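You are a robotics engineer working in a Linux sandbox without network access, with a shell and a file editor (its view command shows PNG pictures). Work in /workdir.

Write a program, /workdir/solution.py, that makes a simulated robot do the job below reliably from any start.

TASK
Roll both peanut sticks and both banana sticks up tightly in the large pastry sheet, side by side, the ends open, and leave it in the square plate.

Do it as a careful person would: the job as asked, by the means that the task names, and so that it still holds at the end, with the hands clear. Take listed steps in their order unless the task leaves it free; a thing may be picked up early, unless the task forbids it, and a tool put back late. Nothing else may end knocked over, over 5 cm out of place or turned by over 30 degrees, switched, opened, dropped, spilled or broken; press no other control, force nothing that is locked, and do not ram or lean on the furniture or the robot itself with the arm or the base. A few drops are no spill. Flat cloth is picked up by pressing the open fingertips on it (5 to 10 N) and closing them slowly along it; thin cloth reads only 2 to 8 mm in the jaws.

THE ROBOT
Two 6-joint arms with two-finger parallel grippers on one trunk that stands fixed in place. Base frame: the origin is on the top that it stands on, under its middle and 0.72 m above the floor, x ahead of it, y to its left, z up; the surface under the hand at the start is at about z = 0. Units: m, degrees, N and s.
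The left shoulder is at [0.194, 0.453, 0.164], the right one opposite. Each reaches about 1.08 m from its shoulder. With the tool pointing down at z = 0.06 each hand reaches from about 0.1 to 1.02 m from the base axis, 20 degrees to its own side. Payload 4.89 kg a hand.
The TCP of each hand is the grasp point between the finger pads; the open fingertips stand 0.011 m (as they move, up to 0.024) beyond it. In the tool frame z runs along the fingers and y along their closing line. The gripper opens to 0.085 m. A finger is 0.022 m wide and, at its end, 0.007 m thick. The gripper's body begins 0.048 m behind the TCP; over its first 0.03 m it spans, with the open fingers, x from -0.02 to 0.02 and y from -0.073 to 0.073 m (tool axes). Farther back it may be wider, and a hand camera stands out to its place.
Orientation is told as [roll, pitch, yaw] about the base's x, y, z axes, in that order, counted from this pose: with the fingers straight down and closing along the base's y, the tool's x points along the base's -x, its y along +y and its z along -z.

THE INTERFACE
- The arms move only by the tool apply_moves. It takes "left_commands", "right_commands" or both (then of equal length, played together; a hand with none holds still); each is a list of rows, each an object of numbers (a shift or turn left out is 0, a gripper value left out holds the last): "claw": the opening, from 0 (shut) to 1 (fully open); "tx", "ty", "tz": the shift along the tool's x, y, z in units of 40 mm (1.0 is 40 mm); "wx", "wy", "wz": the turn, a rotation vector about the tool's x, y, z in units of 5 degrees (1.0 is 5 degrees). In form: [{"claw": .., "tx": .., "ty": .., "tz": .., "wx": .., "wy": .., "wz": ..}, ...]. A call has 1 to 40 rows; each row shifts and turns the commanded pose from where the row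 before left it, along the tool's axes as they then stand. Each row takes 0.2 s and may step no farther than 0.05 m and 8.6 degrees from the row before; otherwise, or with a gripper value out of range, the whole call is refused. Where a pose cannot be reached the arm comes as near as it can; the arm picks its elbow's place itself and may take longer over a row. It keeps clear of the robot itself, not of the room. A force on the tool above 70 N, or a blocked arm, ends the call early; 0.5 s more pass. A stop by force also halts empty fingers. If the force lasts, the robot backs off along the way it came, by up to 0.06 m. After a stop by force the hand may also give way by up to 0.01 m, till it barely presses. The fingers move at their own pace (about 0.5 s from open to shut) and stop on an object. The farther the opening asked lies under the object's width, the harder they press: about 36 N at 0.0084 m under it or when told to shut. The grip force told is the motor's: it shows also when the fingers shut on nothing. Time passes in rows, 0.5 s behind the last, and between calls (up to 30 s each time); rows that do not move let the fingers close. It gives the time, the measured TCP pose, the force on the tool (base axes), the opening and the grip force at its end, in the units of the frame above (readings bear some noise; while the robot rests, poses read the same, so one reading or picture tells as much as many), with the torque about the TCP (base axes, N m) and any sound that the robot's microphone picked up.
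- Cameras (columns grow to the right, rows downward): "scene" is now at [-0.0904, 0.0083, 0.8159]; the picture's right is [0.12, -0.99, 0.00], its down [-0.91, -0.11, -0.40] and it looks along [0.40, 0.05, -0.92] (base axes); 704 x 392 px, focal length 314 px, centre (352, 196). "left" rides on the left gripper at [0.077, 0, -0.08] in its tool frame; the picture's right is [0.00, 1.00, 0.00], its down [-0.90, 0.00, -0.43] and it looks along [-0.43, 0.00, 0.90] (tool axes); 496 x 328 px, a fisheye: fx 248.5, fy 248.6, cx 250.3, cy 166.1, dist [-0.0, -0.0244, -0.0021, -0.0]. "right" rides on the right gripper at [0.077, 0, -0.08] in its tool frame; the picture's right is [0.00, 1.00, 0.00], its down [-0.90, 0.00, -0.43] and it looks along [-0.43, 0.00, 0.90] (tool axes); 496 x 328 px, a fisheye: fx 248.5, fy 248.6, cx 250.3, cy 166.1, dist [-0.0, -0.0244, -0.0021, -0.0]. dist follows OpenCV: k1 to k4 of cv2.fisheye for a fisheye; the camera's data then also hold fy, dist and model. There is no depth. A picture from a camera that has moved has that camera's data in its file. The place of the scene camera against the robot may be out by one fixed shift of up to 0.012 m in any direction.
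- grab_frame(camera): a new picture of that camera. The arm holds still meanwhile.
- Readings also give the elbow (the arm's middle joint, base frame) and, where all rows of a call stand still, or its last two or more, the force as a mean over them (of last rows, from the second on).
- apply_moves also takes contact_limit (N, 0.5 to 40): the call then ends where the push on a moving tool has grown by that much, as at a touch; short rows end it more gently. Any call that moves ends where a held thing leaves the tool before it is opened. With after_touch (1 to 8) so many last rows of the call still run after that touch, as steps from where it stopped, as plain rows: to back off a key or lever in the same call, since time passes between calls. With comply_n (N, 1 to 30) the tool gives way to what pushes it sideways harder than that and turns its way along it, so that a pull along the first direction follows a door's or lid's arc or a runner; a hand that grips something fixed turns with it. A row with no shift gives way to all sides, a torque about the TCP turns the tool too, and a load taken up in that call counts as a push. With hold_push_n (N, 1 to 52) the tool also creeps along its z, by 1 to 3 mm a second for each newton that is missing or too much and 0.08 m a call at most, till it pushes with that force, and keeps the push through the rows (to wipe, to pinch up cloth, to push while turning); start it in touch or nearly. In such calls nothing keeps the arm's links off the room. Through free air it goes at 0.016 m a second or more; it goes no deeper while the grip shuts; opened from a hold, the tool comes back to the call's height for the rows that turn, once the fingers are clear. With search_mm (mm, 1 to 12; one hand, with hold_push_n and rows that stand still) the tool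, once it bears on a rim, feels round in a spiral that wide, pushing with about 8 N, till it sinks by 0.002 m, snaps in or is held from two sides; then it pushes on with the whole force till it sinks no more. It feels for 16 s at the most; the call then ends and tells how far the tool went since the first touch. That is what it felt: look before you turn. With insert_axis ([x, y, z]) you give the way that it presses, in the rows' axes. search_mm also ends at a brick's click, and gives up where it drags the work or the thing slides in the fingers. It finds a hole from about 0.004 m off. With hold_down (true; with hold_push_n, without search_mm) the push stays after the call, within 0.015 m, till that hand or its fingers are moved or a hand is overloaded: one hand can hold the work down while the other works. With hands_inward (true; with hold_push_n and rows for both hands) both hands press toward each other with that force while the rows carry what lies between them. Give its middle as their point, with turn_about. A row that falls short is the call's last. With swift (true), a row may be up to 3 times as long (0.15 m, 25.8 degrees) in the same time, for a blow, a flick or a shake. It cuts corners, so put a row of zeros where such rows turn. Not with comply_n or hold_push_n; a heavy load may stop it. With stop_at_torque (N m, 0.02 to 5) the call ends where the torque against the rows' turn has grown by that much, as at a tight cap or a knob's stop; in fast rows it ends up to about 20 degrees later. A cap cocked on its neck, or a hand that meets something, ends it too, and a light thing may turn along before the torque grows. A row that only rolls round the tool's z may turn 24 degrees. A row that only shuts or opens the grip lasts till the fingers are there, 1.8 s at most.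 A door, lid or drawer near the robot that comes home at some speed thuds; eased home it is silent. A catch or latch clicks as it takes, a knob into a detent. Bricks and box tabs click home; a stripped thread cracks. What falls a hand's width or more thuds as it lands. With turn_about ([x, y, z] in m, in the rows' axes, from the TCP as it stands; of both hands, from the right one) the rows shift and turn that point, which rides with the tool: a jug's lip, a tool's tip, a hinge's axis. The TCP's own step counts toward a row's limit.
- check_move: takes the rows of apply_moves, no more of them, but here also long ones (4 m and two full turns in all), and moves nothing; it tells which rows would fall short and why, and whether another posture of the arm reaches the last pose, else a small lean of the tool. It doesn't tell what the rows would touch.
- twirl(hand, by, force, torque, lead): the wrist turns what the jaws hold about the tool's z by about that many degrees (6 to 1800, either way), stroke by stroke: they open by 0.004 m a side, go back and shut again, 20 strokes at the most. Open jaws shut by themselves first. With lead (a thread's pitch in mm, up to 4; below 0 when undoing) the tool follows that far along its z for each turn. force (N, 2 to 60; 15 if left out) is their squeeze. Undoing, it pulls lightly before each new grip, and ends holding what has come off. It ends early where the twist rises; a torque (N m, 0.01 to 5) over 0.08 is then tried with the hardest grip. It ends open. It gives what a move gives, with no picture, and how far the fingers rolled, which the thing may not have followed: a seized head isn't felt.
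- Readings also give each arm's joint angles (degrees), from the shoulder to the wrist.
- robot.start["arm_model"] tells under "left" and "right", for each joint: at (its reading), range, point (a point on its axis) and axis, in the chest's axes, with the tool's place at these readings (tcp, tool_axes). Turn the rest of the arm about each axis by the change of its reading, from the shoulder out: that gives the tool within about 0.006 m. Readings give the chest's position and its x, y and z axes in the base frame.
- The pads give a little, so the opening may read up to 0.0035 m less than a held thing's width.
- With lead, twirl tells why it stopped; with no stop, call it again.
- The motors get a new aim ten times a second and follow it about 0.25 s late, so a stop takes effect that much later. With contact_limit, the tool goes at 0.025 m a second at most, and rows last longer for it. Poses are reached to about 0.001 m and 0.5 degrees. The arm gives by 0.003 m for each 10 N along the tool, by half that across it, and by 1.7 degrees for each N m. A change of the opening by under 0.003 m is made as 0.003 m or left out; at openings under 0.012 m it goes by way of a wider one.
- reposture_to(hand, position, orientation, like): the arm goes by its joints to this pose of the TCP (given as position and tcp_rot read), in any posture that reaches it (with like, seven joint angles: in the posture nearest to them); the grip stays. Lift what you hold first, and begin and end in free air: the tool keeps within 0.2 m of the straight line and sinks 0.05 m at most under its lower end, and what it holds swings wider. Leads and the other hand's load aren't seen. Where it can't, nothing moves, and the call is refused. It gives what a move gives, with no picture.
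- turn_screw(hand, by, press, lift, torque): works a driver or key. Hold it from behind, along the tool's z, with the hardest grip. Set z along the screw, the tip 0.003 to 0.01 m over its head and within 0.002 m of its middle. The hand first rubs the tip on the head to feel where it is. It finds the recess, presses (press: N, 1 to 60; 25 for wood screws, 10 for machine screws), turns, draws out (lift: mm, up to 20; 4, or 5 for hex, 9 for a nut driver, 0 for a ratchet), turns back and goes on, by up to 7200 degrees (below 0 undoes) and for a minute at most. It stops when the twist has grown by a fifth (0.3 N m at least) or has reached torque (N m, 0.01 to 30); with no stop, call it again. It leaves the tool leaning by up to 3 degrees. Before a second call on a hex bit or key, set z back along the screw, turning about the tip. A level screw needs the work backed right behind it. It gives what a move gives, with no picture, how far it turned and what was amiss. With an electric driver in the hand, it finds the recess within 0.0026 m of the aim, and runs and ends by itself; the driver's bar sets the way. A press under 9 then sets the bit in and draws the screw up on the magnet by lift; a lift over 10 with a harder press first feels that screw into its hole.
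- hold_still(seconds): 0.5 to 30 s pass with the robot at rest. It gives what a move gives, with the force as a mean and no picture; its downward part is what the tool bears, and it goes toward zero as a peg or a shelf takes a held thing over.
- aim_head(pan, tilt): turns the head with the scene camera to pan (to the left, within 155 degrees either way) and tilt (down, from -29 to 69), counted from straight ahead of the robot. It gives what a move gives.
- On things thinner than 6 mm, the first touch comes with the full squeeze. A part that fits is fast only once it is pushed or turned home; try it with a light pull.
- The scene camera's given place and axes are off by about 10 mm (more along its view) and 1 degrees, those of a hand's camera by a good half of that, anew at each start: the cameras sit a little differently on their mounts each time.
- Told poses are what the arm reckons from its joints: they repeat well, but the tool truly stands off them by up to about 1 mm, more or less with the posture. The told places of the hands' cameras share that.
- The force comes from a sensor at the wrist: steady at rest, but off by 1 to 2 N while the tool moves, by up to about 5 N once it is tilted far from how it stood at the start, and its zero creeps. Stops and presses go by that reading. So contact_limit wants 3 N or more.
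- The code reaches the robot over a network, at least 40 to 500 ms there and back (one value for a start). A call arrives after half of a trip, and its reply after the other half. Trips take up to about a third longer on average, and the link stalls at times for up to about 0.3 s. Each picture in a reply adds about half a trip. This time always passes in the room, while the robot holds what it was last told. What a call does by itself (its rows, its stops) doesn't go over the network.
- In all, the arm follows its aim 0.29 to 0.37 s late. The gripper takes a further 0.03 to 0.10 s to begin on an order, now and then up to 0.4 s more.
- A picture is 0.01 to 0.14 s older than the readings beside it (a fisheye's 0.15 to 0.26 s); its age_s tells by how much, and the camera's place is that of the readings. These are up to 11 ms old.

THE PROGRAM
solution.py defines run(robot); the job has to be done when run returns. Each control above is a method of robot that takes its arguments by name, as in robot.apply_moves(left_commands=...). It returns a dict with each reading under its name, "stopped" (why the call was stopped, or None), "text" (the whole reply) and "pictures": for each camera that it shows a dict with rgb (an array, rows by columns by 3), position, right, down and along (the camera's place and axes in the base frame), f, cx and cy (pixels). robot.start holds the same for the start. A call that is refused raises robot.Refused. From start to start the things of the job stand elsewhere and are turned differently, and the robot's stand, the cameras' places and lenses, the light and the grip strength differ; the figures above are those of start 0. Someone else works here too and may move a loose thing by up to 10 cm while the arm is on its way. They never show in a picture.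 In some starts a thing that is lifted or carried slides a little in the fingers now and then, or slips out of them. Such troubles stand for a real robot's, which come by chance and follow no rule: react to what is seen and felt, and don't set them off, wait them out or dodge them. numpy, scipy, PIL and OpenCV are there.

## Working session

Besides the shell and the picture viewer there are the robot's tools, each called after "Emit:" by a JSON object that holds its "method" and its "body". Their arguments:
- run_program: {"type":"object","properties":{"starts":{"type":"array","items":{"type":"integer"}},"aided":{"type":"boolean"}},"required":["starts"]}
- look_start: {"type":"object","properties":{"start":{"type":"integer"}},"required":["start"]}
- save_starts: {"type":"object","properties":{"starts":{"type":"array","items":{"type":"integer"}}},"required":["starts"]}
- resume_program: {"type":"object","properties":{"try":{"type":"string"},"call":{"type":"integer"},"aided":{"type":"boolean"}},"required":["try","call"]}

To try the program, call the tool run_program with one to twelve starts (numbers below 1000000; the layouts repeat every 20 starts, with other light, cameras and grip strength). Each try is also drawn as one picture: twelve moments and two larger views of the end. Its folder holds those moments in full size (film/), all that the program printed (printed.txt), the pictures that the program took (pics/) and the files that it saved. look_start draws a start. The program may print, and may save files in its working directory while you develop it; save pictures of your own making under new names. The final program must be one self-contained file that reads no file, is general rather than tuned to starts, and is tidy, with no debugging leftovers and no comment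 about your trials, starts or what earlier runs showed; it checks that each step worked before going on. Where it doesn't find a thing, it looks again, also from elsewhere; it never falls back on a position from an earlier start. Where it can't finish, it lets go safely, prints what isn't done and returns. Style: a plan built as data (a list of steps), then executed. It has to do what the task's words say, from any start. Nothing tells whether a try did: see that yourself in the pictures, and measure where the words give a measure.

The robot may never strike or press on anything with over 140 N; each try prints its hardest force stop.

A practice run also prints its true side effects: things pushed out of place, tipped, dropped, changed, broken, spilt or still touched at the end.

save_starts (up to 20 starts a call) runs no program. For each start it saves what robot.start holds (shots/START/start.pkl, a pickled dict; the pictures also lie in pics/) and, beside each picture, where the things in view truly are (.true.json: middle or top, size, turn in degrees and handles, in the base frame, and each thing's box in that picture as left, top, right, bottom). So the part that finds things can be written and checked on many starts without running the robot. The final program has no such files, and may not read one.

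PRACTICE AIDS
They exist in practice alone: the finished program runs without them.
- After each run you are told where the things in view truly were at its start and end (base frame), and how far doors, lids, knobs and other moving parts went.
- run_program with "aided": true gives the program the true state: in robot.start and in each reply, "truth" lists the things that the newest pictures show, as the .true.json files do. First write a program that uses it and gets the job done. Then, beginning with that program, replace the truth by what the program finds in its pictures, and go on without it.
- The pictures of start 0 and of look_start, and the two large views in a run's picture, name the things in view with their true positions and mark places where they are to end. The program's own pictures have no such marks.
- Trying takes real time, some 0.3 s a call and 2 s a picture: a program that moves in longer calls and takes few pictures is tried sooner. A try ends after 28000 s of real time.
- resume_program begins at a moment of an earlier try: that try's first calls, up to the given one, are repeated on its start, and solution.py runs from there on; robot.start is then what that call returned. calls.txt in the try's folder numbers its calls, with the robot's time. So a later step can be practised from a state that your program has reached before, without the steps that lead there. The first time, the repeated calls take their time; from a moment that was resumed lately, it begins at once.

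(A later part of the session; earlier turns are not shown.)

```bash
cd /workdir; wc -l dev/s/*.py; cat dev/s/a_base.py dev/s/c_hand.py
```

```text
   10 dev/s/_resume.py
  102 dev/s/a_base.py
  304 dev/s/b_vision.py
  169 dev/s/c_hand.py
  533 dev/s/d_job.py
   74 dev/s/hook.py
   13 dev/s/x1.py
 1205 total
"""Roll two peanut sticks and two banana sticks up in a pastry sheet and leave the roll in the plate.

The left hand does the work and finds things with its own camera. It lays the sheet so that one end
hangs over the board's edge, crimps a lip into the other, piles the four sticks side by side across
it, winds both ends round them and carries the roll to the plate.

Lengths are in mm, angles in degrees and forces in N; places are given in the base frame.
"""
import re
from collections import namedtuple
from functools import partial
from itertools import combinations_with_replacement, product

import cv2
import numpy as np
from scipy.optimize import least_squares
from scipy.spatial.transform import Rotation

UP = np.array([0.0, 0.0, 1.0])
POINTING_DOWN = np.diag([-1.0, 1.0, -1.0])
OPEN = 85.0
HEAD_ASIDE = {'pan': 60, 'tilt': 60}

SHEET_LENGTH, STICK_LENGTH, STICK_WIDTH = 198.0, 95.0, 16.0
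STICK_GRIP = {'peanut': 15.5, 'banana': 15.0}  # opening for each stick at which the jaws hold it gently
STICK_SIGHT = 12.0  # height of the part of a stick that a camera sees from above
FLOOR, BOARD, SHEET, RIM = 4.0, 8.0, 9.0, 34.0  # heights: tray's and plate's floor, board, sheet, plate's rim
PILE_TOP = SHEET + 2 * STICK_WIDTH
OVERHANG = 11.5  # of the sheet over the board's edge, enough to get a finger under it
LIP = 14.5  # width of the lip that is crimped into the sheet
LIP_LOSS = 9.0  # by which the standing lip makes the sheet look shorter
INNER_FLAP = 72.0  # goes up one side of the pile and over its top


class Failed(Exception):
    """A step could not be done."""


# ---------------------------------------------------------------------------------------- geometry

def sin(angle):
    return np.sin(np.radians(angle))


def cos(angle):
    return np.cos(np.radians(angle))


def heading(yaw):
    return np.array([cos(yaw), sin(yaw), 0.0])


def bearing(vector):
    return np.degrees(np.arctan2(vector[1], vector[0]))


def nearest(angle, to, period=180):
    """The angle that equals the given one, but for whole periods, and lies nearest to another."""
    return to + (angle - to + period / 2) % period - period / 2


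def raised(point, z):
    return np.array([point[0], point[1], z], float)


def apart(a, b):
    return np.hypot(a[0] - b[0], a[1] - b[1])


def turn(axis, angle):
    return Rotation.from_rotvec(np.asarray(axis, float) * np.radians(angle)).as_matrix()


class Box(namedtuple('Box', 'centre yaw length width')):
    """A level rectangle whose length runs along its yaw."""

    def local(self, points):
        """Coordinates of the points along and across the box."""
        offset = np.asarray(points)[..., :2] - self.centre[:2]
        return offset @ heading(self.yaw)[:2], offset @ heading(self.yaw + 90)[:2]

    def point(self, along, across=0.0):
        return self.centre + heading(self.yaw) * along + heading(self.yaw + 90) * across

    def outside(self, points):
        """How far the points lie outside the outline; below zero within it."""
        along, across = self.local(points)
        return np.maximum(abs(along) - self.length / 2, abs(across) - self.width / 2)

    def facing(self, yaw):
        """The same rectangle, with that side as its length which runs nearest to the yaw."""
        new = nearest(self.yaw, yaw, 90)
        if round((new - self.yaw) / 90) % 2:
            return Box(self.centre, new, self.width, self.length)
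        return self._replace(yaw=new)


def box_around(points, z):
    centre, (length, width), yaw = cv2.minAreaRect(np.float32(points[:, :2]))
    box = Box(raised(centre, z), yaw, length, width)
    return box if length >= width else box.facing(yaw + 90)



# ------------------------------------------------------------------------------------------ motion

# A pose of the TCP and an opening, to be reached in at least so many rows of at most so many mm.
Aim = namedtuple('Aim', 'position axes opening rows pace', defaults=(OPEN, 1, 40.0))


def pointing(yaw, lean=0.0):
    """The tool's axes with the fingers down; a lean tips the hand's body along the yaw."""
    return turn(UP, yaw) @ turn([0, 1, 0], lean) @ POINTING_DOWN


def finger_reach(opening):
    """How far the fingertips, which swing on links, stand beyond the TCP."""
    return np.sqrt(57.1 ** 2 - (opening / 2 - 5) ** 2) - 32.5


def tips_at(point, axes, opening, **timing):
    """The aim that puts the middle between the fingertips at the point."""
    return Aim(point - axes[:, 2] * finger_reach(opening), axes, opening, **timing)


def corners_at(point, yaw, lean, opening, **timing):
    """The aim that puts the lowest corners of the leaning fingers on both sides of the point."""
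    axes = pointing(yaw, lean)
    return tips_at(point + 3 * heading(yaw) + 11 * axes[:, 0], axes, opening, **timing)


class Section:
    """An upright plane in which the jaws open. Places in it are a distance along its yaw and a height."""

    def __init__(self, origin, yaw):
        self.origin, self.yaw = raised(origin, 0), yaw

    def distance(self, point):
        return (point - self.origin) @ heading(self.yaw)

    def at(self, distance, z, opening, tilt=0.0, finger=0, **timing):
        """The aim with the fingertips there; finger -1 or 1 puts the near or the far one there instead.

        A tilt tips the hand's body toward larger distances.
        """
        tipped = turn(heading(self.yaw + 90), tilt)
        point = self.origin + distance * heading(self.yaw) + z * UP
        point -= finger * opening / 2 * tipped @ heading(self.yaw)
        return tips_at(point, tipped @ pointing(nearest(self.yaw + 90, -30)), opening, **timing)


def split(start, way):
    """One aim for each row of a way."""
    steps = []
    for aim in way:
        shift = aim.position - start.position
        swing = Rotation.from_matrix(start.axes.T @ aim.axes).as_rotvec(degrees=True)
        most = 23 if np.allclose([*shift, *swing[:2]], 0, atol=1e-7) else 8.4
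        count = int(np.ceil(max(aim.rows, np.linalg.norm(shift) / aim.pace, np.linalg.norm(swing) / most) - 1e-6))
        for part in np.arange(1, count + 1) / count:
            axes = start.axes @ Rotation.from_rotvec(swing * part, degrees=True).as_matrix()
            steps.append(Aim(start.position + shift * part, axes, aim.opening))
        start = aim
    return steps


class Hand:
    """One arm, its gripper and its camera."""

    def __init__(self, robot, side):
        self.robot, self.side = robot, side
        self.mount = np.zeros(6)
        self.reply = robot.start
        self.aim = self.measured(OPEN)

    @property
    def width(self):
        return self.reply[f'{self.side}_width'] * 1000

    @property
    def grip(self):
        return self.reply[f'{self.side}_finger_force']

    @property
    def yaw(self):
        return nearest(bearing(self.aim.axes[:, 1]) - 90, -50, 360)

    def holds(self):
        return self.grip > 0.7 and self.width > 0.4

    def measured(self, opening):
        axes = Rotation.from_euler('xyz', self.reply[f'{self.side}_tcp_rot'], degrees=True).as_matrix()
        return Aim(np.array(self.reply[f'{self.side}_position']) * 1000, axes @ POINTING_DOWN, opening)

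    def commands(self, steps):
        rows = []
        for last, step in zip([self.aim, *steps], steps):
            shift = last.axes.T @ (step.position - last.position) / 40
            swing = Rotation.from_matrix(last.axes.T @ step.axes).as_rotvec(degrees=True) / 5
            values = np.round([*shift, *swing, np.clip(step.opening / OPEN, 0, 1)], 7).tolist()
            rows.append(dict(zip(('tx', 'ty', 'tz', 'wx', 'wy', 'wz', 'claw'), values)))
        return {f'{self.side}_commands': rows}

    def reaches(self, *way):
        steps = split(self.aim, way)
        steps = steps[::-int(np.ceil(len(steps) / 40))][::-1]
        return 'every row is in reach' in self.robot.check_move(**self.commands(steps))['text']

    def move(self, *way, holding=False, **options):
        """Follow a way. False if it ended early, at a touch or because what it was holding got lost."""
        steps = split(self.aim, way)
        for _ in range(12):
            batch, steps = steps[:40], steps[40:]
            self.reply = self.robot.apply_moves(**self.commands(batch), **options)
            stop, short = self.reply['stopped'], 'short by' in self.reply['text']
            row = re.search(r'row (\d+)', stop or '')
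            done = min(int(row[1]), len(batch)) if row else len(batch)
            self.settle(batch[done - 1], bool(stop) or short or 'hold_push_n' in options)
            if short:
                raise Failed('a pose was out of reach')
            if holding and not self.holds():
                return False
            if stop and 'left the tool' in stop:
                steps = split(self.aim, batch[done:] + steps)
            elif stop and 'contact_limit' in options:
                return False
            elif stop:
                raise Failed(stop)
            if not steps:
                return True
        raise Failed('the arm keeps stopping')

    def settle(self, aim, interrupted):
        """Keep track of the commanded pose, from which the next rows count."""
        measured = self.measured(aim.opening)
        free = np.linalg.norm(self.reply[f'{self.side}_contact_force']) < 2.5
        astray = (np.linalg.norm(measured.position - aim.position) > 0.9
                  or Rotation.from_matrix(measured.axes.T @ aim.axes).magnitude() > np.radians(0.9))
        self.aim = measured if interrupted or free and astray else aim

    def route(self, aim):
        """A way through free air to the aim, which turns the wrist the way round that its range allows."""
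        here = self.aim._replace(opening=aim.opening, rows=1, pace=40.0)
        way = [here._replace(position=raised(here.position, 85))] if here.position[2] < 75 else []
        swing = nearest(bearing(aim.axes[:, 1]) - 90, -50, 360) - self.yaw
        if abs(swing) > 100:
            way += [(way or [here])[0]._replace(axes=turn(UP, swing * part) @ here.axes) for part in (0.5, 1)]
        return [*way, aim]

    def look(self):
        """A picture from the hand's camera, without the parts that the fingers hide."""
        position, axes = self.aim[:2]
        reach, half = finger_reach(self.width), self.width / 2
        profile = ((0, reach), (9, reach), (-2, reach - 36), (24, reach - 36), (20, -50), (-18, -50))
        fingers = [position + np.array([(x, side * (half + y), z) for x in (-12, 12) for y, z in profile]) @ axes.T
                   for side in (-1, 1)]
        return View(self.robot.grab_frame(camera=self.side)['pictures'][self.side], self.mount, fingers)

    def look_from(self, aim):
        """Go there, come to rest and look."""
        self.move(*self.route(aim), aim._replace(rows=2))
        return self.look()

    def look_at(self, point, distance, yaw):
        """Look down on a point, leaning the hand where the arm needs the room; None if out of reach."""
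        for lean in (0, 20, 28, 36, 44):
            axes = pointing(yaw, lean)
            aim = Aim(point - axes @ [12, 0, distance], axes)
            if self.reaches(*self.route(aim)):
                return self.look_from(aim)
        return None
```

```bash
cd /workdir; cat dev/s/d_job.py | head -420
```

```text
# --------------------------------------------------------------------------------------------- job

def side_by_side(sticks):
    """The rectangle around two sticks that lie so that one grip takes both, else None."""
    first, second = sticks
    skew = nearest(second.yaw - first.yaw, 0)
    pair = Box((first.centre + second.centre) / 2, nearest(first.yaw + skew / 2, 0), STICK_LENGTH, 0)
    along, across = pair.local(first.centre)
    if abs(skew) > 16 or abs(along) > 4 or abs(across) > 28 or abs(first.centre[2] - second.centre[2]) > 2:
        return None
    return pair._replace(width=2 * abs(across) + STICK_WIDTH + 11 * sin(abs(skew)))


class Job:
    """What is known about the work, and the steps. A step looks, acts and raises Failed if it didn't work."""

    def __init__(self, robot):
        self.robot = robot
        self.hand = Hand(robot, 'left')
        self.attempt = 0
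        self.board = self.plate = self.sheet = self.pile = self.roll = self.landing = None
        self.has_lip = False
        self.stick_places = {}
        self.stiffness = 4.3  # of the jaws in N/mm; measured when they first shut on the sheet

    # ---- looking

    def search(self, what, finder, point, distance, yaw):
        """Look at a point, and again from other sides and from higher up, until the finder succeeds."""
        for aside, swing, farther in ((0, 0, 0), (30, -25, 25), (-30, 20, 25), (0, 0, 110), (0, -70, 110)):
            view = self.hand.look_at(point + aside * heading(yaw + 90), distance + farther, yaw + swing)
            found = view and finder(view)
            if found:
                return found
        raise Failed(f'{what} is not to be seen')

    def scene_views(self):
        yield View(self.robot.start['pictures']['scene'])
        for pan in (0, 35, -35):
            self.robot.aim_head(pan=pan, tilt=60)
            view = View(self.robot.grab_frame(camera='scene')['pictures']['scene'])
            self.robot.aim_head(**HEAD_ASIDE)
            yield view

    def look_over_board(self, what, finder):
        return self.search(what, finder, self.board.point(0, -30), 165, self.board.yaw)

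    def see_sheet(self):
        """Measure the board and the spread sheet, whose lip is counted as if it lay flat."""
        def finder(view):
            chart = Chart(view, self.board.centre, BOARD, 260)
            board = find_board(chart, self.board)
            sheet = board and find_sheet(chart, board.centre)
            return sheet and (board, *sheet)

        self.board, sheet, self.has_lip = self.look_over_board('the spread sheet', finder)
        if not self.has_lip:
            sheet = sheet._replace(yaw=nearest(sheet.yaw, self.board.yaw + 60))
        folded = LIP_LOSS * self.has_lip
        self.sheet = sheet._replace(centre=sheet.point(folded / 2), length=sheet.length + folded)

    def overhang(self, end):
        return -self.board.local(end)[1] - self.board.width / 2

    def from_hanging_end(self):
        return Section(self.sheet.point(-self.sheet.length / 2), self.sheet.yaw)

    def from_lip(self):
        return Section(self.sheet.point(self.sheet.length / 2), self.sheet.yaw + 180)

    def see_sticks(self, kind, near, count=2):
        """So many sticks of a kind, the nearest to a point, from close above them if they lie together."""
        def on_pile(bar):
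            return SHEET + STICK_WIDTH if kind == 'banana' and self.pile and self.pile.outside(bar.centre) < 2 else None

        def finder(view):
            sticks = find_sticks(Chart(view, near, near[2] + STICK_SIGHT, 330), kind, on_pile)
            return len(sticks) >= count and sorted(sticks, key=lambda stick: apart(stick.centre, near))[:count]

        for _ in range(3):
            sticks = self.search(f'a {kind} stick', finder, near, 110, self.board.yaw / 2)
            middle = np.mean([stick.centre for stick in sticks], 0)
            if apart(middle, near) < 25:
                break
            near = middle
        return sticks

    def see_pile(self):
        """How far the pastry reaches to the hanging end and to the lip's side of the pile, and how bare its top is."""
        def finder(view):
            chart = Chart(view, self.pile.centre, PILE_TOP - 3)
            outline = pastry_outline(chart, self.pile.centre)
            if outline is None:
                return None
            along, across = self.pile.local(outline)
            low, high = np.percentile(across[abs(along) < 25], [10, 90])
            top = self.pile._replace(length=70, width=22).outside(chart.places) < 0
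            return -low, high, chart.mask('peanut', 'banana')[top].mean()

        return self.search('the pastry', finder, self.pile.centre, 140, self.pile.yaw)

    def see_outer_end(self):
        """The middle of the sheet's edge on the side of the pile that has no lip."""
        def finder(view):
            outline = pastry_outline(Chart(view, self.pile.centre, BOARD - 1), self.pile.centre)
            along, across = np.zeros((2, 0)) if outline is None else self.pile.local(outline)
            edge = across[(abs(along) < 14) & (across < 0)]
            return len(edge) > 10 and np.median(edge[edge < edge.min() + 12])

        return self.pile.point(0, self.search('the hanging end', finder, self.pile.point(0, -70), 140, self.pile.yaw))

    def see_roll(self, near):
        def finder(view):
            return find_roll(Chart(view, near.centre, near.centre[2] + 30, 330), near.centre, 260)

        for _ in range(3):
            roll = self.search('a closed roll', finder, near.centre, 140, nearest(near.yaw, -30))
            ground = BOARD if self.board.outside(roll.centre) < 10 else FLOOR * (self.plate.outside(roll.centre) < 0)
            roll = roll._replace(centre=raised(roll.centre, ground), yaw=nearest(roll.yaw, near.yaw))
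            if apart(roll.centre, near.centre) < 25:
                break
            near = roll
        return roll

    # ---- handling

    def squeeze(self, pose, opening, least, most):
        """Close on something until the jaws press within the given forces; returns the opening."""
        for _ in range(6):
            self.hand.move(pose(opening, rows=3))
            if least <= self.hand.grip <= most:
                return opening
            opening += np.clip((self.hand.grip - (least + most) / 2) / self.stiffness * 0.8, -1.5, 2)
            self.hand.move(pose(opening + 5, rows=2))  # the jaws make no small steps
        raise Failed('the jaws found no gentle hold')

    def descend(self, aim, slack):
        """Lower the hand to the aim. A touch within the slack above it ends the way; returns by how much."""
        if self.hand.move(aim._replace(pace=5.0), contact_limit=9):
            return 0.0
        early = self.hand.aim.position[2] - aim.position[2] + 1.5
        if early > slack:
            raise Failed('something is in the way of the fingers')
        return early

    def shift_sticks(self, kind, count, bundle, goal):
        """Take one stick or a pair, which the jaws push together, and lay it down at the goal."""
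        hand, width = self.hand, count * STICK_WIDTH
        wide = min(OPEN, bundle.width + 9)
        nearer = nearest(bundle.yaw, goal.yaw)
        lifted = raised(bundle.centre, max(bundle.centre[2], goal.centre[2]) + 45)
        for yaw, lean in product((nearer, nearest(nearer + 180, -50, 360)), (20, 28, 36, 44)):
            high = corners_at(lifted, yaw, lean, wide)
            over = corners_at(goal.centre + 42 * UP, goal.yaw, lean, wide)
            if hand.reaches(*hand.route(high), corners_at(bundle.centre, yaw, lean, wide), high, over):
                break
        else:
            raise Failed('the sticks are out of reach')
        hand.move(*hand.route(high), corners_at(bundle.centre + 24 * UP, yaw, lean, wide))
        low = bundle.centre + 2.2 * UP
        low = low + self.descend(corners_at(low, yaw, lean, wide), 9) * UP
        pose = partial(corners_at, low, yaw, lean)
        hand.move(*map(pose, np.linspace(wide - 4, width + 2, int((wide - width) / 4.6) + 1)))
        opening = self.squeeze(pose, count * STICK_GRIP[kind], 1.5, 6.5)
        if abs(hand.width - width) > 3:
            raise Failed('the jaws did not get the sticks')
        down = partial(corners_at, goal.centre + 2.7 * UP, goal.yaw, lean)
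        if not hand.move(corners_at(lifted, yaw, lean, opening, pace=15),
                         corners_at(goal.centre + 42 * UP, goal.yaw, lean, opening), down(opening, pace=10),
                         holding=True):
            raise Failed('the sticks slipped from the fingers')
        hand.move(down(width + 6, rows=3), corners_at(goal.centre + 52 * UP, goal.yaw, lean, width + 6, pace=15))

    def pair_up(self, kind, sticks):
        """Bring two sticks that lie apart next to each other on the free part of the sheet."""
        section = self.from_hanging_end()
        slots = [Box(section.origin + distance * heading(section.yaw) + SHEET * UP, section.yaw - 90, 0, 0)
                 for distance in (32, 60)]
        sticks = sorted(sticks, key=lambda stick: apart(stick.centre, slots[0].centre))
        slots.sort(key=lambda slot: -apart(slot.centre, sticks[1].centre))
        for stick, slot in zip(sticks, slots):
            stick, = self.see_sticks(kind, stick.centre, 1)
            self.shift_sticks(kind, 1, stick._replace(width=STICK_WIDTH + 4), slot)
        self.stick_places[kind] = (slots[0].centre + slots[1].centre) / 2

    def slide_sheet(self, goal, angle):
        """Press two fingertips on the sheet's middle, and move and turn it with them."""
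        hand = self.hand
        middle, shift = raised(self.sheet.centre, SHEET), raised(goal - self.sheet.centre, 0)
        if abs(angle) > 45:  # one turn, about the point that stays in place, does both
            middle, shift = middle + shift / 2 + np.cross(UP, shift) / 2 * cos(angle / 2) / sin(angle / 2), 0 * shift
        yaw = nearest(self.sheet.yaw + 90, -45 - angle / 2)
        angle += np.clip(0.2 * angle, -6.5, 6.5)  # the sheet lags a little behind the fingers
        pose = partial(tips_at, axes=pointing(yaw), opening=50)
        hand.move(*hand.route(pose(middle + 45 * UP)), pose(middle + 5 * UP, pace=25), pose(middle - 1.7 * UP, rows=2))
        start, rows = hand.aim, max(2, abs(angle) / 24)
        hand.move(*(Aim(start.position + shift * part, turn(UP, angle * part) @ start.axes, 50, rows, 3.0)
                    for part in (1 / 3, 2 / 3, 1)), hold_push_n=6)
        hand.move(tips_at(middle + shift + 40 * UP, pointing(yaw + angle), 50, pace=20))

    def clasp_pile(self, shift=0.0):
        """Press the pile together from both sides, and slide it that far across itself."""
        section = Section(self.pile.centre, self.pile.yaw + 90)
        z = SHEET + 2.5
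        self.hand.move(*self.hand.route(section.at(0, 50, 45)))
        self.descend(section.at(0, z, 45), 0)
        self.hand.move(section.at(0, z, 40), section.at(0, z, 36))
        opening = self.squeeze(partial(section.at, 0, z), 2 * STICK_WIDTH - 0.2, 1.0, 7)
        width = self.hand.width
        self.hand.move(section.at(shift, z, opening, pace=3.0), section.at(shift, z, 39, rows=2),
                       section.at(shift, 60, 39, pace=16))
        self.pile = self.pile._replace(centre=self.pile.point(0, shift))
        if abs(width - 2 * STICK_WIDTH) > 3.5:
            raise Failed('the sticks do not lie close together')

    def scoop(self, section):
        """Slip one finger under the hanging end, lift it and shut the jaws on it."""
        under = partial(section.at, finger=-1)
        way = [(-5, 2.3, -20, 2), (2, 2.4, -20, 3), (2.5, 6, -23, 1), (3.5, 10, -27, 1), (7, 14, -31, 1), (11, 16, -35, 1)]
        self.hand.move(*self.hand.route(section.at(5, 70, 22, -10)), under(-6, 30, 22, -20), under(-5, 8, 22, -20, pace=20))
        self.hand.move(*(under(distance, z, 22, tilt, rows=rows) for distance, z, tilt, rows in way),
                       *(under(12, 16, opening, -35) for opening in (16, 10, 5, 0, 0)))
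        if not self.hand.holds():
            raise Failed('the jaws missed the hanging end')
        self.stiffness = self.hand.grip / 8.4

    def pinch_lip(self, section):
        """Shut the upright jaws on the standing lip."""
        self.hand.move(*self.hand.route(section.at(12, 60, 26)), section.at(12, 30, 26), section.at(12, 11, 26, rows=3),
                       *(section.at(distance, 11, opening)
                         for distance, opening in ((12.5, 18), (13, 11), (14, 5), (LIP, 0), (LIP, 0))))
        if not self.hand.holds():
            raise Failed('the jaws missed the lip')

    def pluck(self, section):
        """Pick up an end that lies flat: push its edge into a loop with one finger and shut on that."""
        hand, outer = self.hand, partial(section.at, finger=-1)
        hand.move(*hand.route(outer(-4, 60, 40, -4)), outer(-4, 14, 40, -4), outer(-4, BOARD, 40, -4, rows=2))
        hand.move(hand.aim._replace(position=hand.aim.position + 12 * heading(section.yaw), rows=4), hold_push_n=3)
        hand.move(*(outer(distance, SHEET + 0.7, opening)
                    for distance, opening in ((8, 40), (10, 30), (12, 20), (14, 12), (16, 7), (18, 3), (20, 0), (20, 0))))
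        if not hand.holds():
            raise Failed('the jaws missed the end of the sheet')

    def wind(self, section, held, top, tilt):
        """Swing the end that is held at that distance up and round the pile, keeping it taut, and let go."""
        hand = self.hand
        side = section.distance(self.pile.centre) - STICK_WIDTH
        radius = side - held
        way = [section.at(side - radius * cos(angle), SHEET + radius * sin(angle), 0, tilt * (1 - angle / 88))
               for angle in (12, 24, 36, 48, 60, 72, 88)]
        radius -= top - SHEET - 1  # from here on it bends round the pile's upper edge
        z = top + (8.5 if radius < 35 else 4)
        last = np.degrees(np.arccos((z - top) / radius))
        distance = side + radius * sin(last)
        for tilt in (60, 52, 45, 39, 33, 26, 20, 14, 8):
            if hand.reaches(section.at(side, 70, 0), section.at(distance + 3, z, 0, tilt + 1)):
                break
        way += [section.at(side + radius * sin(angle), top + radius * cos(angle), 0, tilt * angle / last)
                for angle in np.linspace(0, last, 9)[1:]]
        hand.move(*way)
        away = [section.at(distance, z, opening, tilt, 1) for opening in (7, 14)]
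        if tilt > 40:
            away += [section.at(distance + 16 * sin(tilt - 10), z + 16 * cos(tilt - 10), 14, tilt - 5, 1, rows=3),
                     section.at(distance + 10, 75, 14)]
        else:
            away += [section.at(distance - 8, z + 13, 28, tilt / 2, -1, rows=3), section.at(distance - 8, 66, 40, 0, -1, rows=3)]
        hand.move(*away)

    def let_go(self):
        """Set down what the jaws hold, open them and rise clear."""
        hand = self.hand
        if hand.holds() and hand.width > 8:
            hand.move(hand.aim._replace(position=raised(hand.aim.position, 25), pace=5.0), contact_limit=5)
        loose = hand.aim._replace(opening=min(OPEN, max(hand.aim.opening, hand.width) + 8), rows=2)
        hand.move(loose, loose._replace(position=raised(loose.position, max(loose.position[2], 110)), pace=15.0))

    # ---- the steps

    def take_position(self):
        """Bring the left hand in over the table and swing the right arm round out of its way."""
        x, y, z = self.hand.aim.position
        places = []
        if y > 720:  # beyond the screen that stands beside the table: clear its rail and go over it
            y = max(y, 990) if z < 380 else y
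            places = [(x, y, z), (x, y, 470)]
        places += [(420, 500, 470 if places else max(z, 260)), (380, 250, 260)]
        self.robot.aim_head(**HEAD_ASIDE)
        right = Hand(self.robot, 'right')
        right.move(Aim(np.array([280, -190, 340]), pointing(-20)),
                   *(Aim([60, -420, 340] + 285 * heading(angle), pointing(-20)) for angle in range(65, 146, 20)))
        self.hand.move(*(Aim(np.array(place, float), pointing(0)) for place in places))

    def survey(self):
        """Find the board and the plate, and calibrate the hand's camera on the board."""
        for view in self.scene_views():
            self.board = spot_board(Chart(view, [380, 0], BOARD, 450))
            self.plate = find_plate(Chart(view, [380, 0], RIM, 450))
            if self.board and self.plate:
                break
        else:
            raise Failed('the board and the plate are not to be seen')
        rough = self.board
        board = self.search('the board', lambda view: spot_board(Chart(view, rough.centre, BOARD, 260)),
                            rough.centre, 215, rough.yaw)
        views = []
        for aside, swing, z in ((0, -180, 190), (0, -90, 150), (-55, 0, 170), (55, 0, 200)):
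            aim = Aim(raised(board.point(0, aside), z + 15 * self.attempt), pointing(board.yaw + swing))
            if self.hand.reaches(*self.hand.route(aim)):
                views.append(self.hand.look_from(aim))
        result = calibrate(views, board.centre)
        if result is None:
            raise Failed('the views of the board do not agree')
        self.hand.mount, self.board = result

    def find_filling(self):
        """Note roughly where the sticks lie, looking round the board if need be."""
        for azimuth, distance in ((90, 55), (90, 150), (45, 150), (-90, 120), (-45, 150), (0, 100)):
            point = self.board.centre + distance * heading(self.board.yaw + azimuth)
            view = self.hand.look_at(point, 190, self.board.yaw)
            for kind in {'peanut', 'banana'} - set(self.stick_places) if view else ():
                sticks = find_sticks(Chart(view, point, FLOOR + STICK_SIGHT, 330), kind, lambda bar: None)
                sticks = sorted(sticks, key=lambda stick: stick.centre[2] != FLOOR)[:2]
                if len(sticks) == 2:
                    self.stick_places[kind] = (sticks[0].centre + sticks[1].centre) / 2
            if len(self.stick_places) == 2:
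                return
        raise Failed('the sticks are not all to be seen')

    def lay_sheet(self):
        """Slide the sheet until it lies across the board with a plain end hanging over the right edge."""
        for slides in range(6):
            self.see_sheet()
            end = self.sheet.point(-self.sheet.length / 2)
            angle = nearest(self.board.yaw + 90 - self.sheet.yaw, -60, 360)
            allowed = 1 if slides < 3 else 1.6
            if (abs(self.overhang(end) - OVERHANG) < 2.5 * allowed and abs(self.board.local(end)[0]) < 14 * allowed
                    and abs(angle) < (4 if self.has_lip else 7) * allowed):
                return
            length = min(self.sheet.length, SHEET_LENGTH)
            self.slide_sheet(self.board.point(0, (length - self.board.width) / 2 - OVERHANG), angle)
        raise Failed('the sheet does not follow the fingers')

    def crimp_lip(self):
        """Fold the hanging end up so that it stays standing and can be gripped from above later."""
        if self.attempt:
            self.lay_sheet()
        if self.has_lip:
            return
        section = self.from_hanging_end()
        self.scoop(section)
        self.hand.move(section.at(14, 17, 0, -18, rows=3), section.at(15, 15, 0, rows=3),
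                       section.at(15, BOARD, 0, rows=3), section.at(15, BOARD, 0, rows=2))
        self.hand.move(*(section.at(15, 10, opening) for opening in (0, 10, 26, 26)), section.at(15, 60, 26, rows=3))
        self.see_sheet()
        if not self.has_lip:
            raise Failed('the lip did not stay up')

    def lay_pair(self, kind, layer):
        """Lay both sticks of a kind side by side across the sheet, as the pile's lower or upper layer."""
        if layer == 0:
            if self.attempt:
                self.see_sheet()
            centre = self.sheet.point(self.sheet.length / 2 - INNER_FLAP - STICK_WIDTH)
            self.pile = Box(raised(centre, SHEET), nearest(self.sheet.yaw + 90, 0), STICK_LENGTH, 2 * STICK_WIDTH)
        goal = self.pile._replace(centre=self.pile.centre + layer * STICK_WIDTH * UP)
        for moves in range(3):
            sticks = self.see_sticks(kind, self.stick_places[kind])
            self.stick_places[kind] = (sticks[0].centre + sticks[1].centre) / 2
            pair = side_by_side(sticks)
            if pair is None:
                self.pair_up(kind, sticks)
                continue
            along, across = goal.local(pair.centre)
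            if abs(along) < 7 and abs(across) < 4.5 and pair.width < 42 and abs(nearest(pair.yaw - goal.yaw, 0)) < 7:
                return
            self.shift_sticks(kind, 2, pair, goal)
            self.stick_places[kind] = goal.centre
        raise Failed(f'the {kind} sticks do not lie on the pile yet')

    def wind_inner_flap(self):
        """Take the sheet by its lip and wind that end over the pile."""
        spread = self.see_pile()[1] * 1.15 if self.attempt else INNER_FLAP
        if spread > 65 and self.attempt < 2:
            self.see_sheet()
            self.pinch_lip(self.from_lip())
            self.wind(self.from_lip(), LIP, PILE_TOP, 0)
        elif spread > 45:
            section = Section(self.pile.point(0, spread), self.pile.yaw - 90)
            self.pluck(section)
            self.wind(section, 20, PILE_TOP, 0)
        _, spread, bare = self.see_pile()
        if spread > 40 or bare > 0.6:
            raise Failed('the inner flap does not lie over the sticks')

    def wind_outer_flap(self):
        """Take the hanging end and wind it round the pile and the inner flap."""
        end = self.see_outer_end()
        excess = self.overhang(end) - OVERHANG
        if apart(end, self.pile.centre) > 85 and abs(excess) > (2 if self.attempt else 4):
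            self.clasp_pile(excess)
            end = self.see_outer_end()
        section = Section(end, self.pile.yaw + 90)
        if self.overhang(end) > 5 and self.attempt < 3:
            self.scoop(section)
            self.wind(section, 12, PILE_TOP + 1, -35)
        elif apart(end, self.pile.centre) > 55:
            self.pluck(section)
            self.wind(section, 20, PILE_TOP + 1, 0)
        spread, _, bare = self.see_pile()
        if spread > 36 or bare > 0.6:
            raise Failed('the outer flap does not lie round the roll')
        self.roll = self.pile._replace(centre=raised(self.pile.centre, BOARD))

    def tighten(self):
        """Fold the outer flap in near both ends of the roll, without a squeeze that would push the sticks out."""
        hand, z = self.hand, BOARD + 4
        for along in (-40, 40):
```

```bash
cd /workdir; sed -n 416,540p dev/s/d_job.py; cat dev/s/hook.py; cat dev/l.sh dev/sum.py dev/r.py
```

```text
    def tighten(self):
        """Fold the outer flap in near both ends of the roll, without a squeeze that would push the sticks out."""
        hand, z = self.hand, BOARD + 4
        for along in (-40, 40):
            section = Section(self.roll.point(along), self.roll.yaw + 90)
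            above = hand.route(section.at(4, 60, 60))
            if hand.reaches(*above, section.at(4, z, 60), section.at(0, z, 36)):
                hand.move(*above, section.at(4, 45, 60))
                self.descend(section.at(4, z, 60), 0)
                hand.move(section.at(3, z, 54), section.at(2, z, 48), section.at(1, z, 42), section.at(0, z, 37.5, rows=3),
                          section.at(0, z, 44, rows=2), section.at(0, 60, 44, pace=16))

    def choose_landing(self):
        """Find a place in the plate's well that keeps clear of what lies there already."""
        def finder(view):
            plate = find_plate(Chart(view, self.plate.centre, RIM, 280))
            return plate and (plate, plate_contents(Chart(view, plate.centre, FLOOR + 5), plate))

        self.plate, contents = self.search('the plate', finder, self.plate.centre, 230, -30)
        centre, yaw = self.plate.centre, -45
        if len(contents):
            yaw = nearest(bearing(contents.mean(0) - centre) + 90, -30)
            gaps = Box(centre, yaw, 0, 0).local(contents)[1]
            centre = centre - np.sign(gaps.mean()) * np.clip(48 - abs(gaps).min(), 0, 16) * heading(yaw + 90)
        self.landing = Box(centre, yaw, 0, 0)

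    def in_plate(self, roll):
        return apart(roll.centre, self.plate.centre) < 30

    def carry_roll(self, opening):
        """Carry the roll to its landing place, following the plate if that has been moved, and set it down."""
        def go(*way):
            if not self.hand.move(*way, holding=True):
                self.roll = Box(raised(self.hand.aim.position, FLOOR), self.hand.yaw, 0, 0)
                raise Failed('the roll slipped from the fingers')

        held = self.hand.aim._replace(opening=opening)
        lift = [held._replace(position=held.position + rise * UP, rows=rows) for rise, rows in ((8, 1), (48, 3))]
        for z in (60, 150, 60, 150):
            landing = Section(self.landing.centre, self.landing.yaw + 90)
            go(*lift, landing.at(0, z, opening), landing.at(0, z, opening))
            lift = []
            plate = find_plate(Chart(self.hand.look(), self.plate.centre, RIM, 300))
            if plate and apart(plate.centre, self.plate.centre) < 15:
                break
            if plate:
                self.landing = self.landing._replace(centre=self.landing.centre + plate.centre - self.plate.centre)
                self.plate = self.plate._replace(centre=plate.centre)
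        self.roll = self.landing
        landing = Section(self.landing.centre, self.landing.yaw + 90)
        go(landing.at(0, 25, opening), landing.at(0, FLOOR + 3.8, opening, pace=8))
        self.hand.move(landing.at(0, FLOOR + 3.8, 42, rows=2), landing.at(0, 60, 42, pace=15))

    def serve(self):
        """Clasp the roll in the middle, which also presses the outer flap home, and put it in the plate."""
        hand = self.hand
        roll = self.see_roll(self.roll)
        if not self.in_plate(roll):
            untouched = self.attempt == 0 and apart(roll.centre, self.roll.centre) < 15
            self.roll = self.roll if untouched else roll
            aside, wide = (3, 52) if untouched else (0, min(OPEN, roll.width + 10))
            section = Section(self.roll.centre, self.roll.yaw + 90)
            z = self.roll.centre[2] + 4
            hand.move(*hand.route(section.at(aside, 60, wide)))
            z += self.descend(section.at(aside, z, wide), 12)
            hand.move(section.at(0.6 * aside, z, 46), section.at(0, z, 40))
            self.carry_roll(self.squeeze(partial(section.at, 0, z), 34.8 - 6 / self.stiffness, 4.2, 10))
            roll = self.see_roll(self.roll)
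        self.roll = roll
        if not self.in_plate(roll):
            raise Failed('the roll does not lie in the plate')


# -------------------------------------------------------------------------------------------- plan

Step = namedtuple('Step', 'title action arguments attempts')

PLAN = [
    Step('bring the arms into position', Job.take_position, (), 1),
    Step('find the board and the plate', Job.survey, (), 3),
    Step('find the sticks', Job.find_filling, (), 2),
    Step('lay the sheet across the board', Job.lay_sheet, (), 2),
    Step('crimp a lip into the hanging end', Job.crimp_lip, (), 4),
    Step('turn the sheet round', Job.lay_sheet, (), 2),
    Step('lay the peanut sticks on the sheet', Job.lay_pair, ('peanut', 0), 4),
    Step('lay the banana sticks on them', Job.lay_pair, ('banana', 1), 4),
    Step('press the sticks together', Job.clasp_pile, (), 2),
    Step('wind the inner flap round the sticks', Job.wind_inner_flap, (), 4),
    Step('wind the outer flap round them', Job.wind_outer_flap, (), 4),
    Step('tighten the roll', Job.tighten, (), 2),
    Step('find room in the plate', Job.choose_landing, (), 2),
    Step('put the roll in the plate', Job.serve, (), 5),
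]


def carry_out(job, step):
    """Try a step until it works; after each failure the hand lets go and rises."""
    for job.attempt in range(step.attempts):
        try:
            step.action(job, *step.arguments)
            return True
        except (Failed, job.robot.Refused) as trouble:
            print(f'Could not {step.title}: {trouble}.')
        try:
            job.let_go()
        except (Failed, job.robot.Refused) as trouble:
            print(f'Could not draw back: {trouble}.')
    return False


def run(robot):
    job = Job(robot)
    for number, step in enumerate(PLAN):
        if not carry_out(job, step):
            print('Not done: ' + '; '.join(step.title for step in PLAN[number:]) + '.')
            return
    print('The roll lies in the plate.')


# ======== development hooks
import builtins, pickle, sys, traceback, time
_LOG = open('log.txt', 'w')
np.set_printoptions(suppress=True, precision=1, linewidth=200)
def _log(*a): builtins.print(*a, file=_LOG, flush=True)
def print(*a): _log('!!', *a); builtins.print(*a)
def _who(): 
    f = sys._getframe(2); o = []
    while f and f.f_code.co_name not in ('carry_out', 'run') and len(o) < 9:
        if not f.f_code.co_name.startswith(('_', '<')): o.append(f.f_code.co_name)
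        f = f.f_back
    return o[0] + ('<' + o[-1] if len(o) > 1 else '') if o else ''
def _fmt(v):
    if isinstance(v, Box): return f'B({v.centre[0]:.1f},{v.centre[1]:.1f},{v.centre[2]:.0f} y{v.yaw:.1f} {v.length:.1f}x{v.width:.1f})'
    if isinstance(v, (list, tuple)): return '[' + ' '.join(map(_fmt, v)) + ']'
    if isinstance(v, np.ndarray): return str(v) if v.size < 9 else f'<{len(v)}>'
    if isinstance(v, (float, np.floating)): return f'{v:.2f}'
    return str(v)
class _Spy:
    def __init__(s, r): s._r = r; s.n = 0; s.start = r.start; s.Refused = r.Refused; s.truth = None
    def __getattr__(s, name):
        f = getattr(s._r, name)
        def call(**k):
            L = f(**k); s.n += 1
            if name == 'apply_moves':
                h = 'left' if 'left_commands' in k else 'right'
                extra = {a: b for a, b in k.items() if 'commands' not in a}
                _log(f"[{s.n}] {sys._getframe(2).f_code.co_name} {h[0]}{len(k[h+'_commands'])} t={L['time_s']} p={np.array(L[h+'_position'])*1000} r={L[h+'_tcp_rot']} F={L[h+'_contact_force']} w={L[h+'_width']*1000:.1f} g={L[h+'_finger_force']}", (L['stopped'] or '')[:110], *[l[:200] for l in L['text'].split('\n') if 'short by' in l or 'sound' in l])
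            elif name == 'check_move':
                if 'every row is in reach' not in L['text']: _log(f'[{s.n}] check<{sys._getframe(2).f_code.co_name}', L['text'][:130].replace('\n', ' '))
            elif name == 'grab_frame':
                s.truth = L.get('truth')
                T = s.truth.get('things') if isinstance(s.truth, dict) else s.truth
                o = []
                for t in T or []:
                    if t['name'].endswith('stick'): o.append(f"{t['name'][0]}{np.array(t['centre'])*1000}y{t['yaw']:.0f}" + (f"/{t['tilt']}" if t['tilt'] > 4 else ''))
                    if t['name'].endswith('sheet'): o.append(str(np.round(np.array(t['own_corners']) * 1000).astype(int).tolist()).replace(' ', ''))
                _log(f'[{s.n}] pic', *o)
            return L
        return call
_look = Hand.look
def _look2(self):
    v = _look(self); name = f"v{self.robot.n:03d}_{_job.step}"
    cv2.imwrite(name + '.png', v.picture['rgb'][:, :, ::-1]); pickle.dump((v.picture, self.mount, v.hidden, self.robot.truth), open(name + '.pkl', 'wb'))
    return v
Hand.look = _look2
_search = Job.search
def _search2(self, what, *a):
    r = _search(self, what, *a); _log('    seen', what, _fmt(r)); return r
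Job.search = _search2
_carry = carry_out
def carry_out(job, step):
    global _job
    _job = job; job.step = step.action.__name__
    _log('==', step.title, 'call', job.robot.n)
    pickle.dump({k: (tuple(v) if isinstance(v, Box) else v) for k, v in dict(vars(job), mount=job.hand.mount).items() if k not in ('robot', 'hand')}, open(f'state{job.robot.n:03d}.pkl', 'wb'))
    r = _carry(job, step)
    if job.step == 'survey': _log('    mount', job.hand.mount, _fmt(job.board), _fmt(job.plate))
    if job.step == 'find_filling': _log('    places', job.stick_places)
    if job.step == 'choose_landing': _log('    landing', _fmt(job.landing))
    return r
_run = run
def run(robot):
    try:
        _run(_Spy(robot))
        h = _job.hand
        if _job.roll is not None and _job.step == 'serve' and _job.in_plate(_job.roll):
            _job.step = 'endview'; az = nearest(_job.roll.yaw, 123); d = heading(az)
            aim = Aim(raised(_job.roll.centre + d * 90, 90), turn(np.cross(UP, d), 20) @ pointing(az + 180))
            if h.reaches(aim): h.look_from(aim)
    except Exception:
        _log(traceback.format_exc()); raise
#!/bin/bash
# l.sh RUN [pattern]: condensed log
grep -v look_from /workdir/runs/$1/log.txt | sed -E 's/ t=[0-9.]+//; s/ +/ /g; s/\[ /[/g; s/, /,/g; s/\.\]/]/g; s/\. / /g' | awk '{ if ($2=="pic") { k=$0; sub(/^[^ ]+ /,"",k); if (k==last) next; last=k } print }' | cut -c1-${2:-200}
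# sum.py RUN...: per run, the state of the roll at each look after the outer flap, from the truth
import sys, re, glob, pickle, numpy as np
np.set_printoptions(suppress=True, precision=0, linewidth=200)
for d in sys.argv[1:]:
    L = open(d + '/log.txt').read().split('\n')
    slides = sum('slide_sheet' in l for l in L) // 3
    print('##', d, 'slides', slides, 'regrips', sum(' squeeze ' in l for l in L), [l for l in L if l.startswith('!!') or 'stopped' in l])
    fs = sorted(glob.glob(d + '/v*.pkl'))
    fs = [f for f in fs if 'outer' in f][-1:] + [f for f in fs if 'serve' in f]
    for f in fs:
        T = pickle.load(open(f, 'rb'))[3]
        if not T: continue
        T = T.get('things') if isinstance(T, dict) else T
        S = [t for t in T if t['name'].endswith('stick')]; sh = [t for t in T if t['name'].endswith('sheet')]
        if not sh or not S: continue
        C = np.array(sh[0]['own_corners']) * 1000; m = np.array(sh[0]['centre']) * 1000
        y = np.radians(S[0]['yaw']); u = np.array([np.cos(y), np.sin(y), 0]); u *= np.sign(u[0]); v = np.array([-u[1], u[0], 0])
        P = np.array([t['centre'] for t in S]) * 1000; o = P.mean(0); o = o + u * ((C.mean(0) - o) @ u)
        if len(S) == 4: loc = lambda p: np.round([(p - o) @ u, (p - o) @ v, p[2] - o[2]]).astype(int).tolist()
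        else: loc = lambda p: np.round([(p - o) @ u, (p - o) @ v, p[2]]).astype(int).tolist()
        print('  ', f.split('/')[-1][:9], 'sticks', str([loc(p) for p in P]).replace(' ', ''), 'corners', str([loc(p)[1:] for p in C]).replace(' ', ''))
# r.py RUN CALL [extra files]: build solution.py so that it resumes at the step that was running at that call
import sys, re, base64, subprocess, pickle
run, call = sys.argv[1], int(sys.argv[2])
titles = []; best = None
for l in open(f'/workdir/runs/{run}/log.txt'):
    m = re.match(r'== (.*) call (\d+)', l)
    if m and int(m[2]) <= call: best = (m[1], int(m[2]))
blob = base64.b64encode(open(f'/workdir/runs/{run}/state{best[1]:03d}.pkl', 'rb').read()).decode()
open('/workdir/dev/s/_resume.py', 'w').write(f'''
import base64
_init = Job.__init__
def _init2(self, robot):
    _init(self, robot); robot.n = {call}
    for k, v in pickle.loads(base64.b64decode("{blob}")).items():
        if k == 'mount': self.hand.mount = v
        else: setattr(self, k, Box(*v) if isinstance(v, tuple) and len(v) == 4 else v)
Job.__init__ = _init2
PLAN = PLAN[[s.title for s in PLAN].index({best[0]!r}):]
''')
print(best)
subprocess.run(['/workdir/dev/b.sh', '_resume.py', *sys.argv[3:]])
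```

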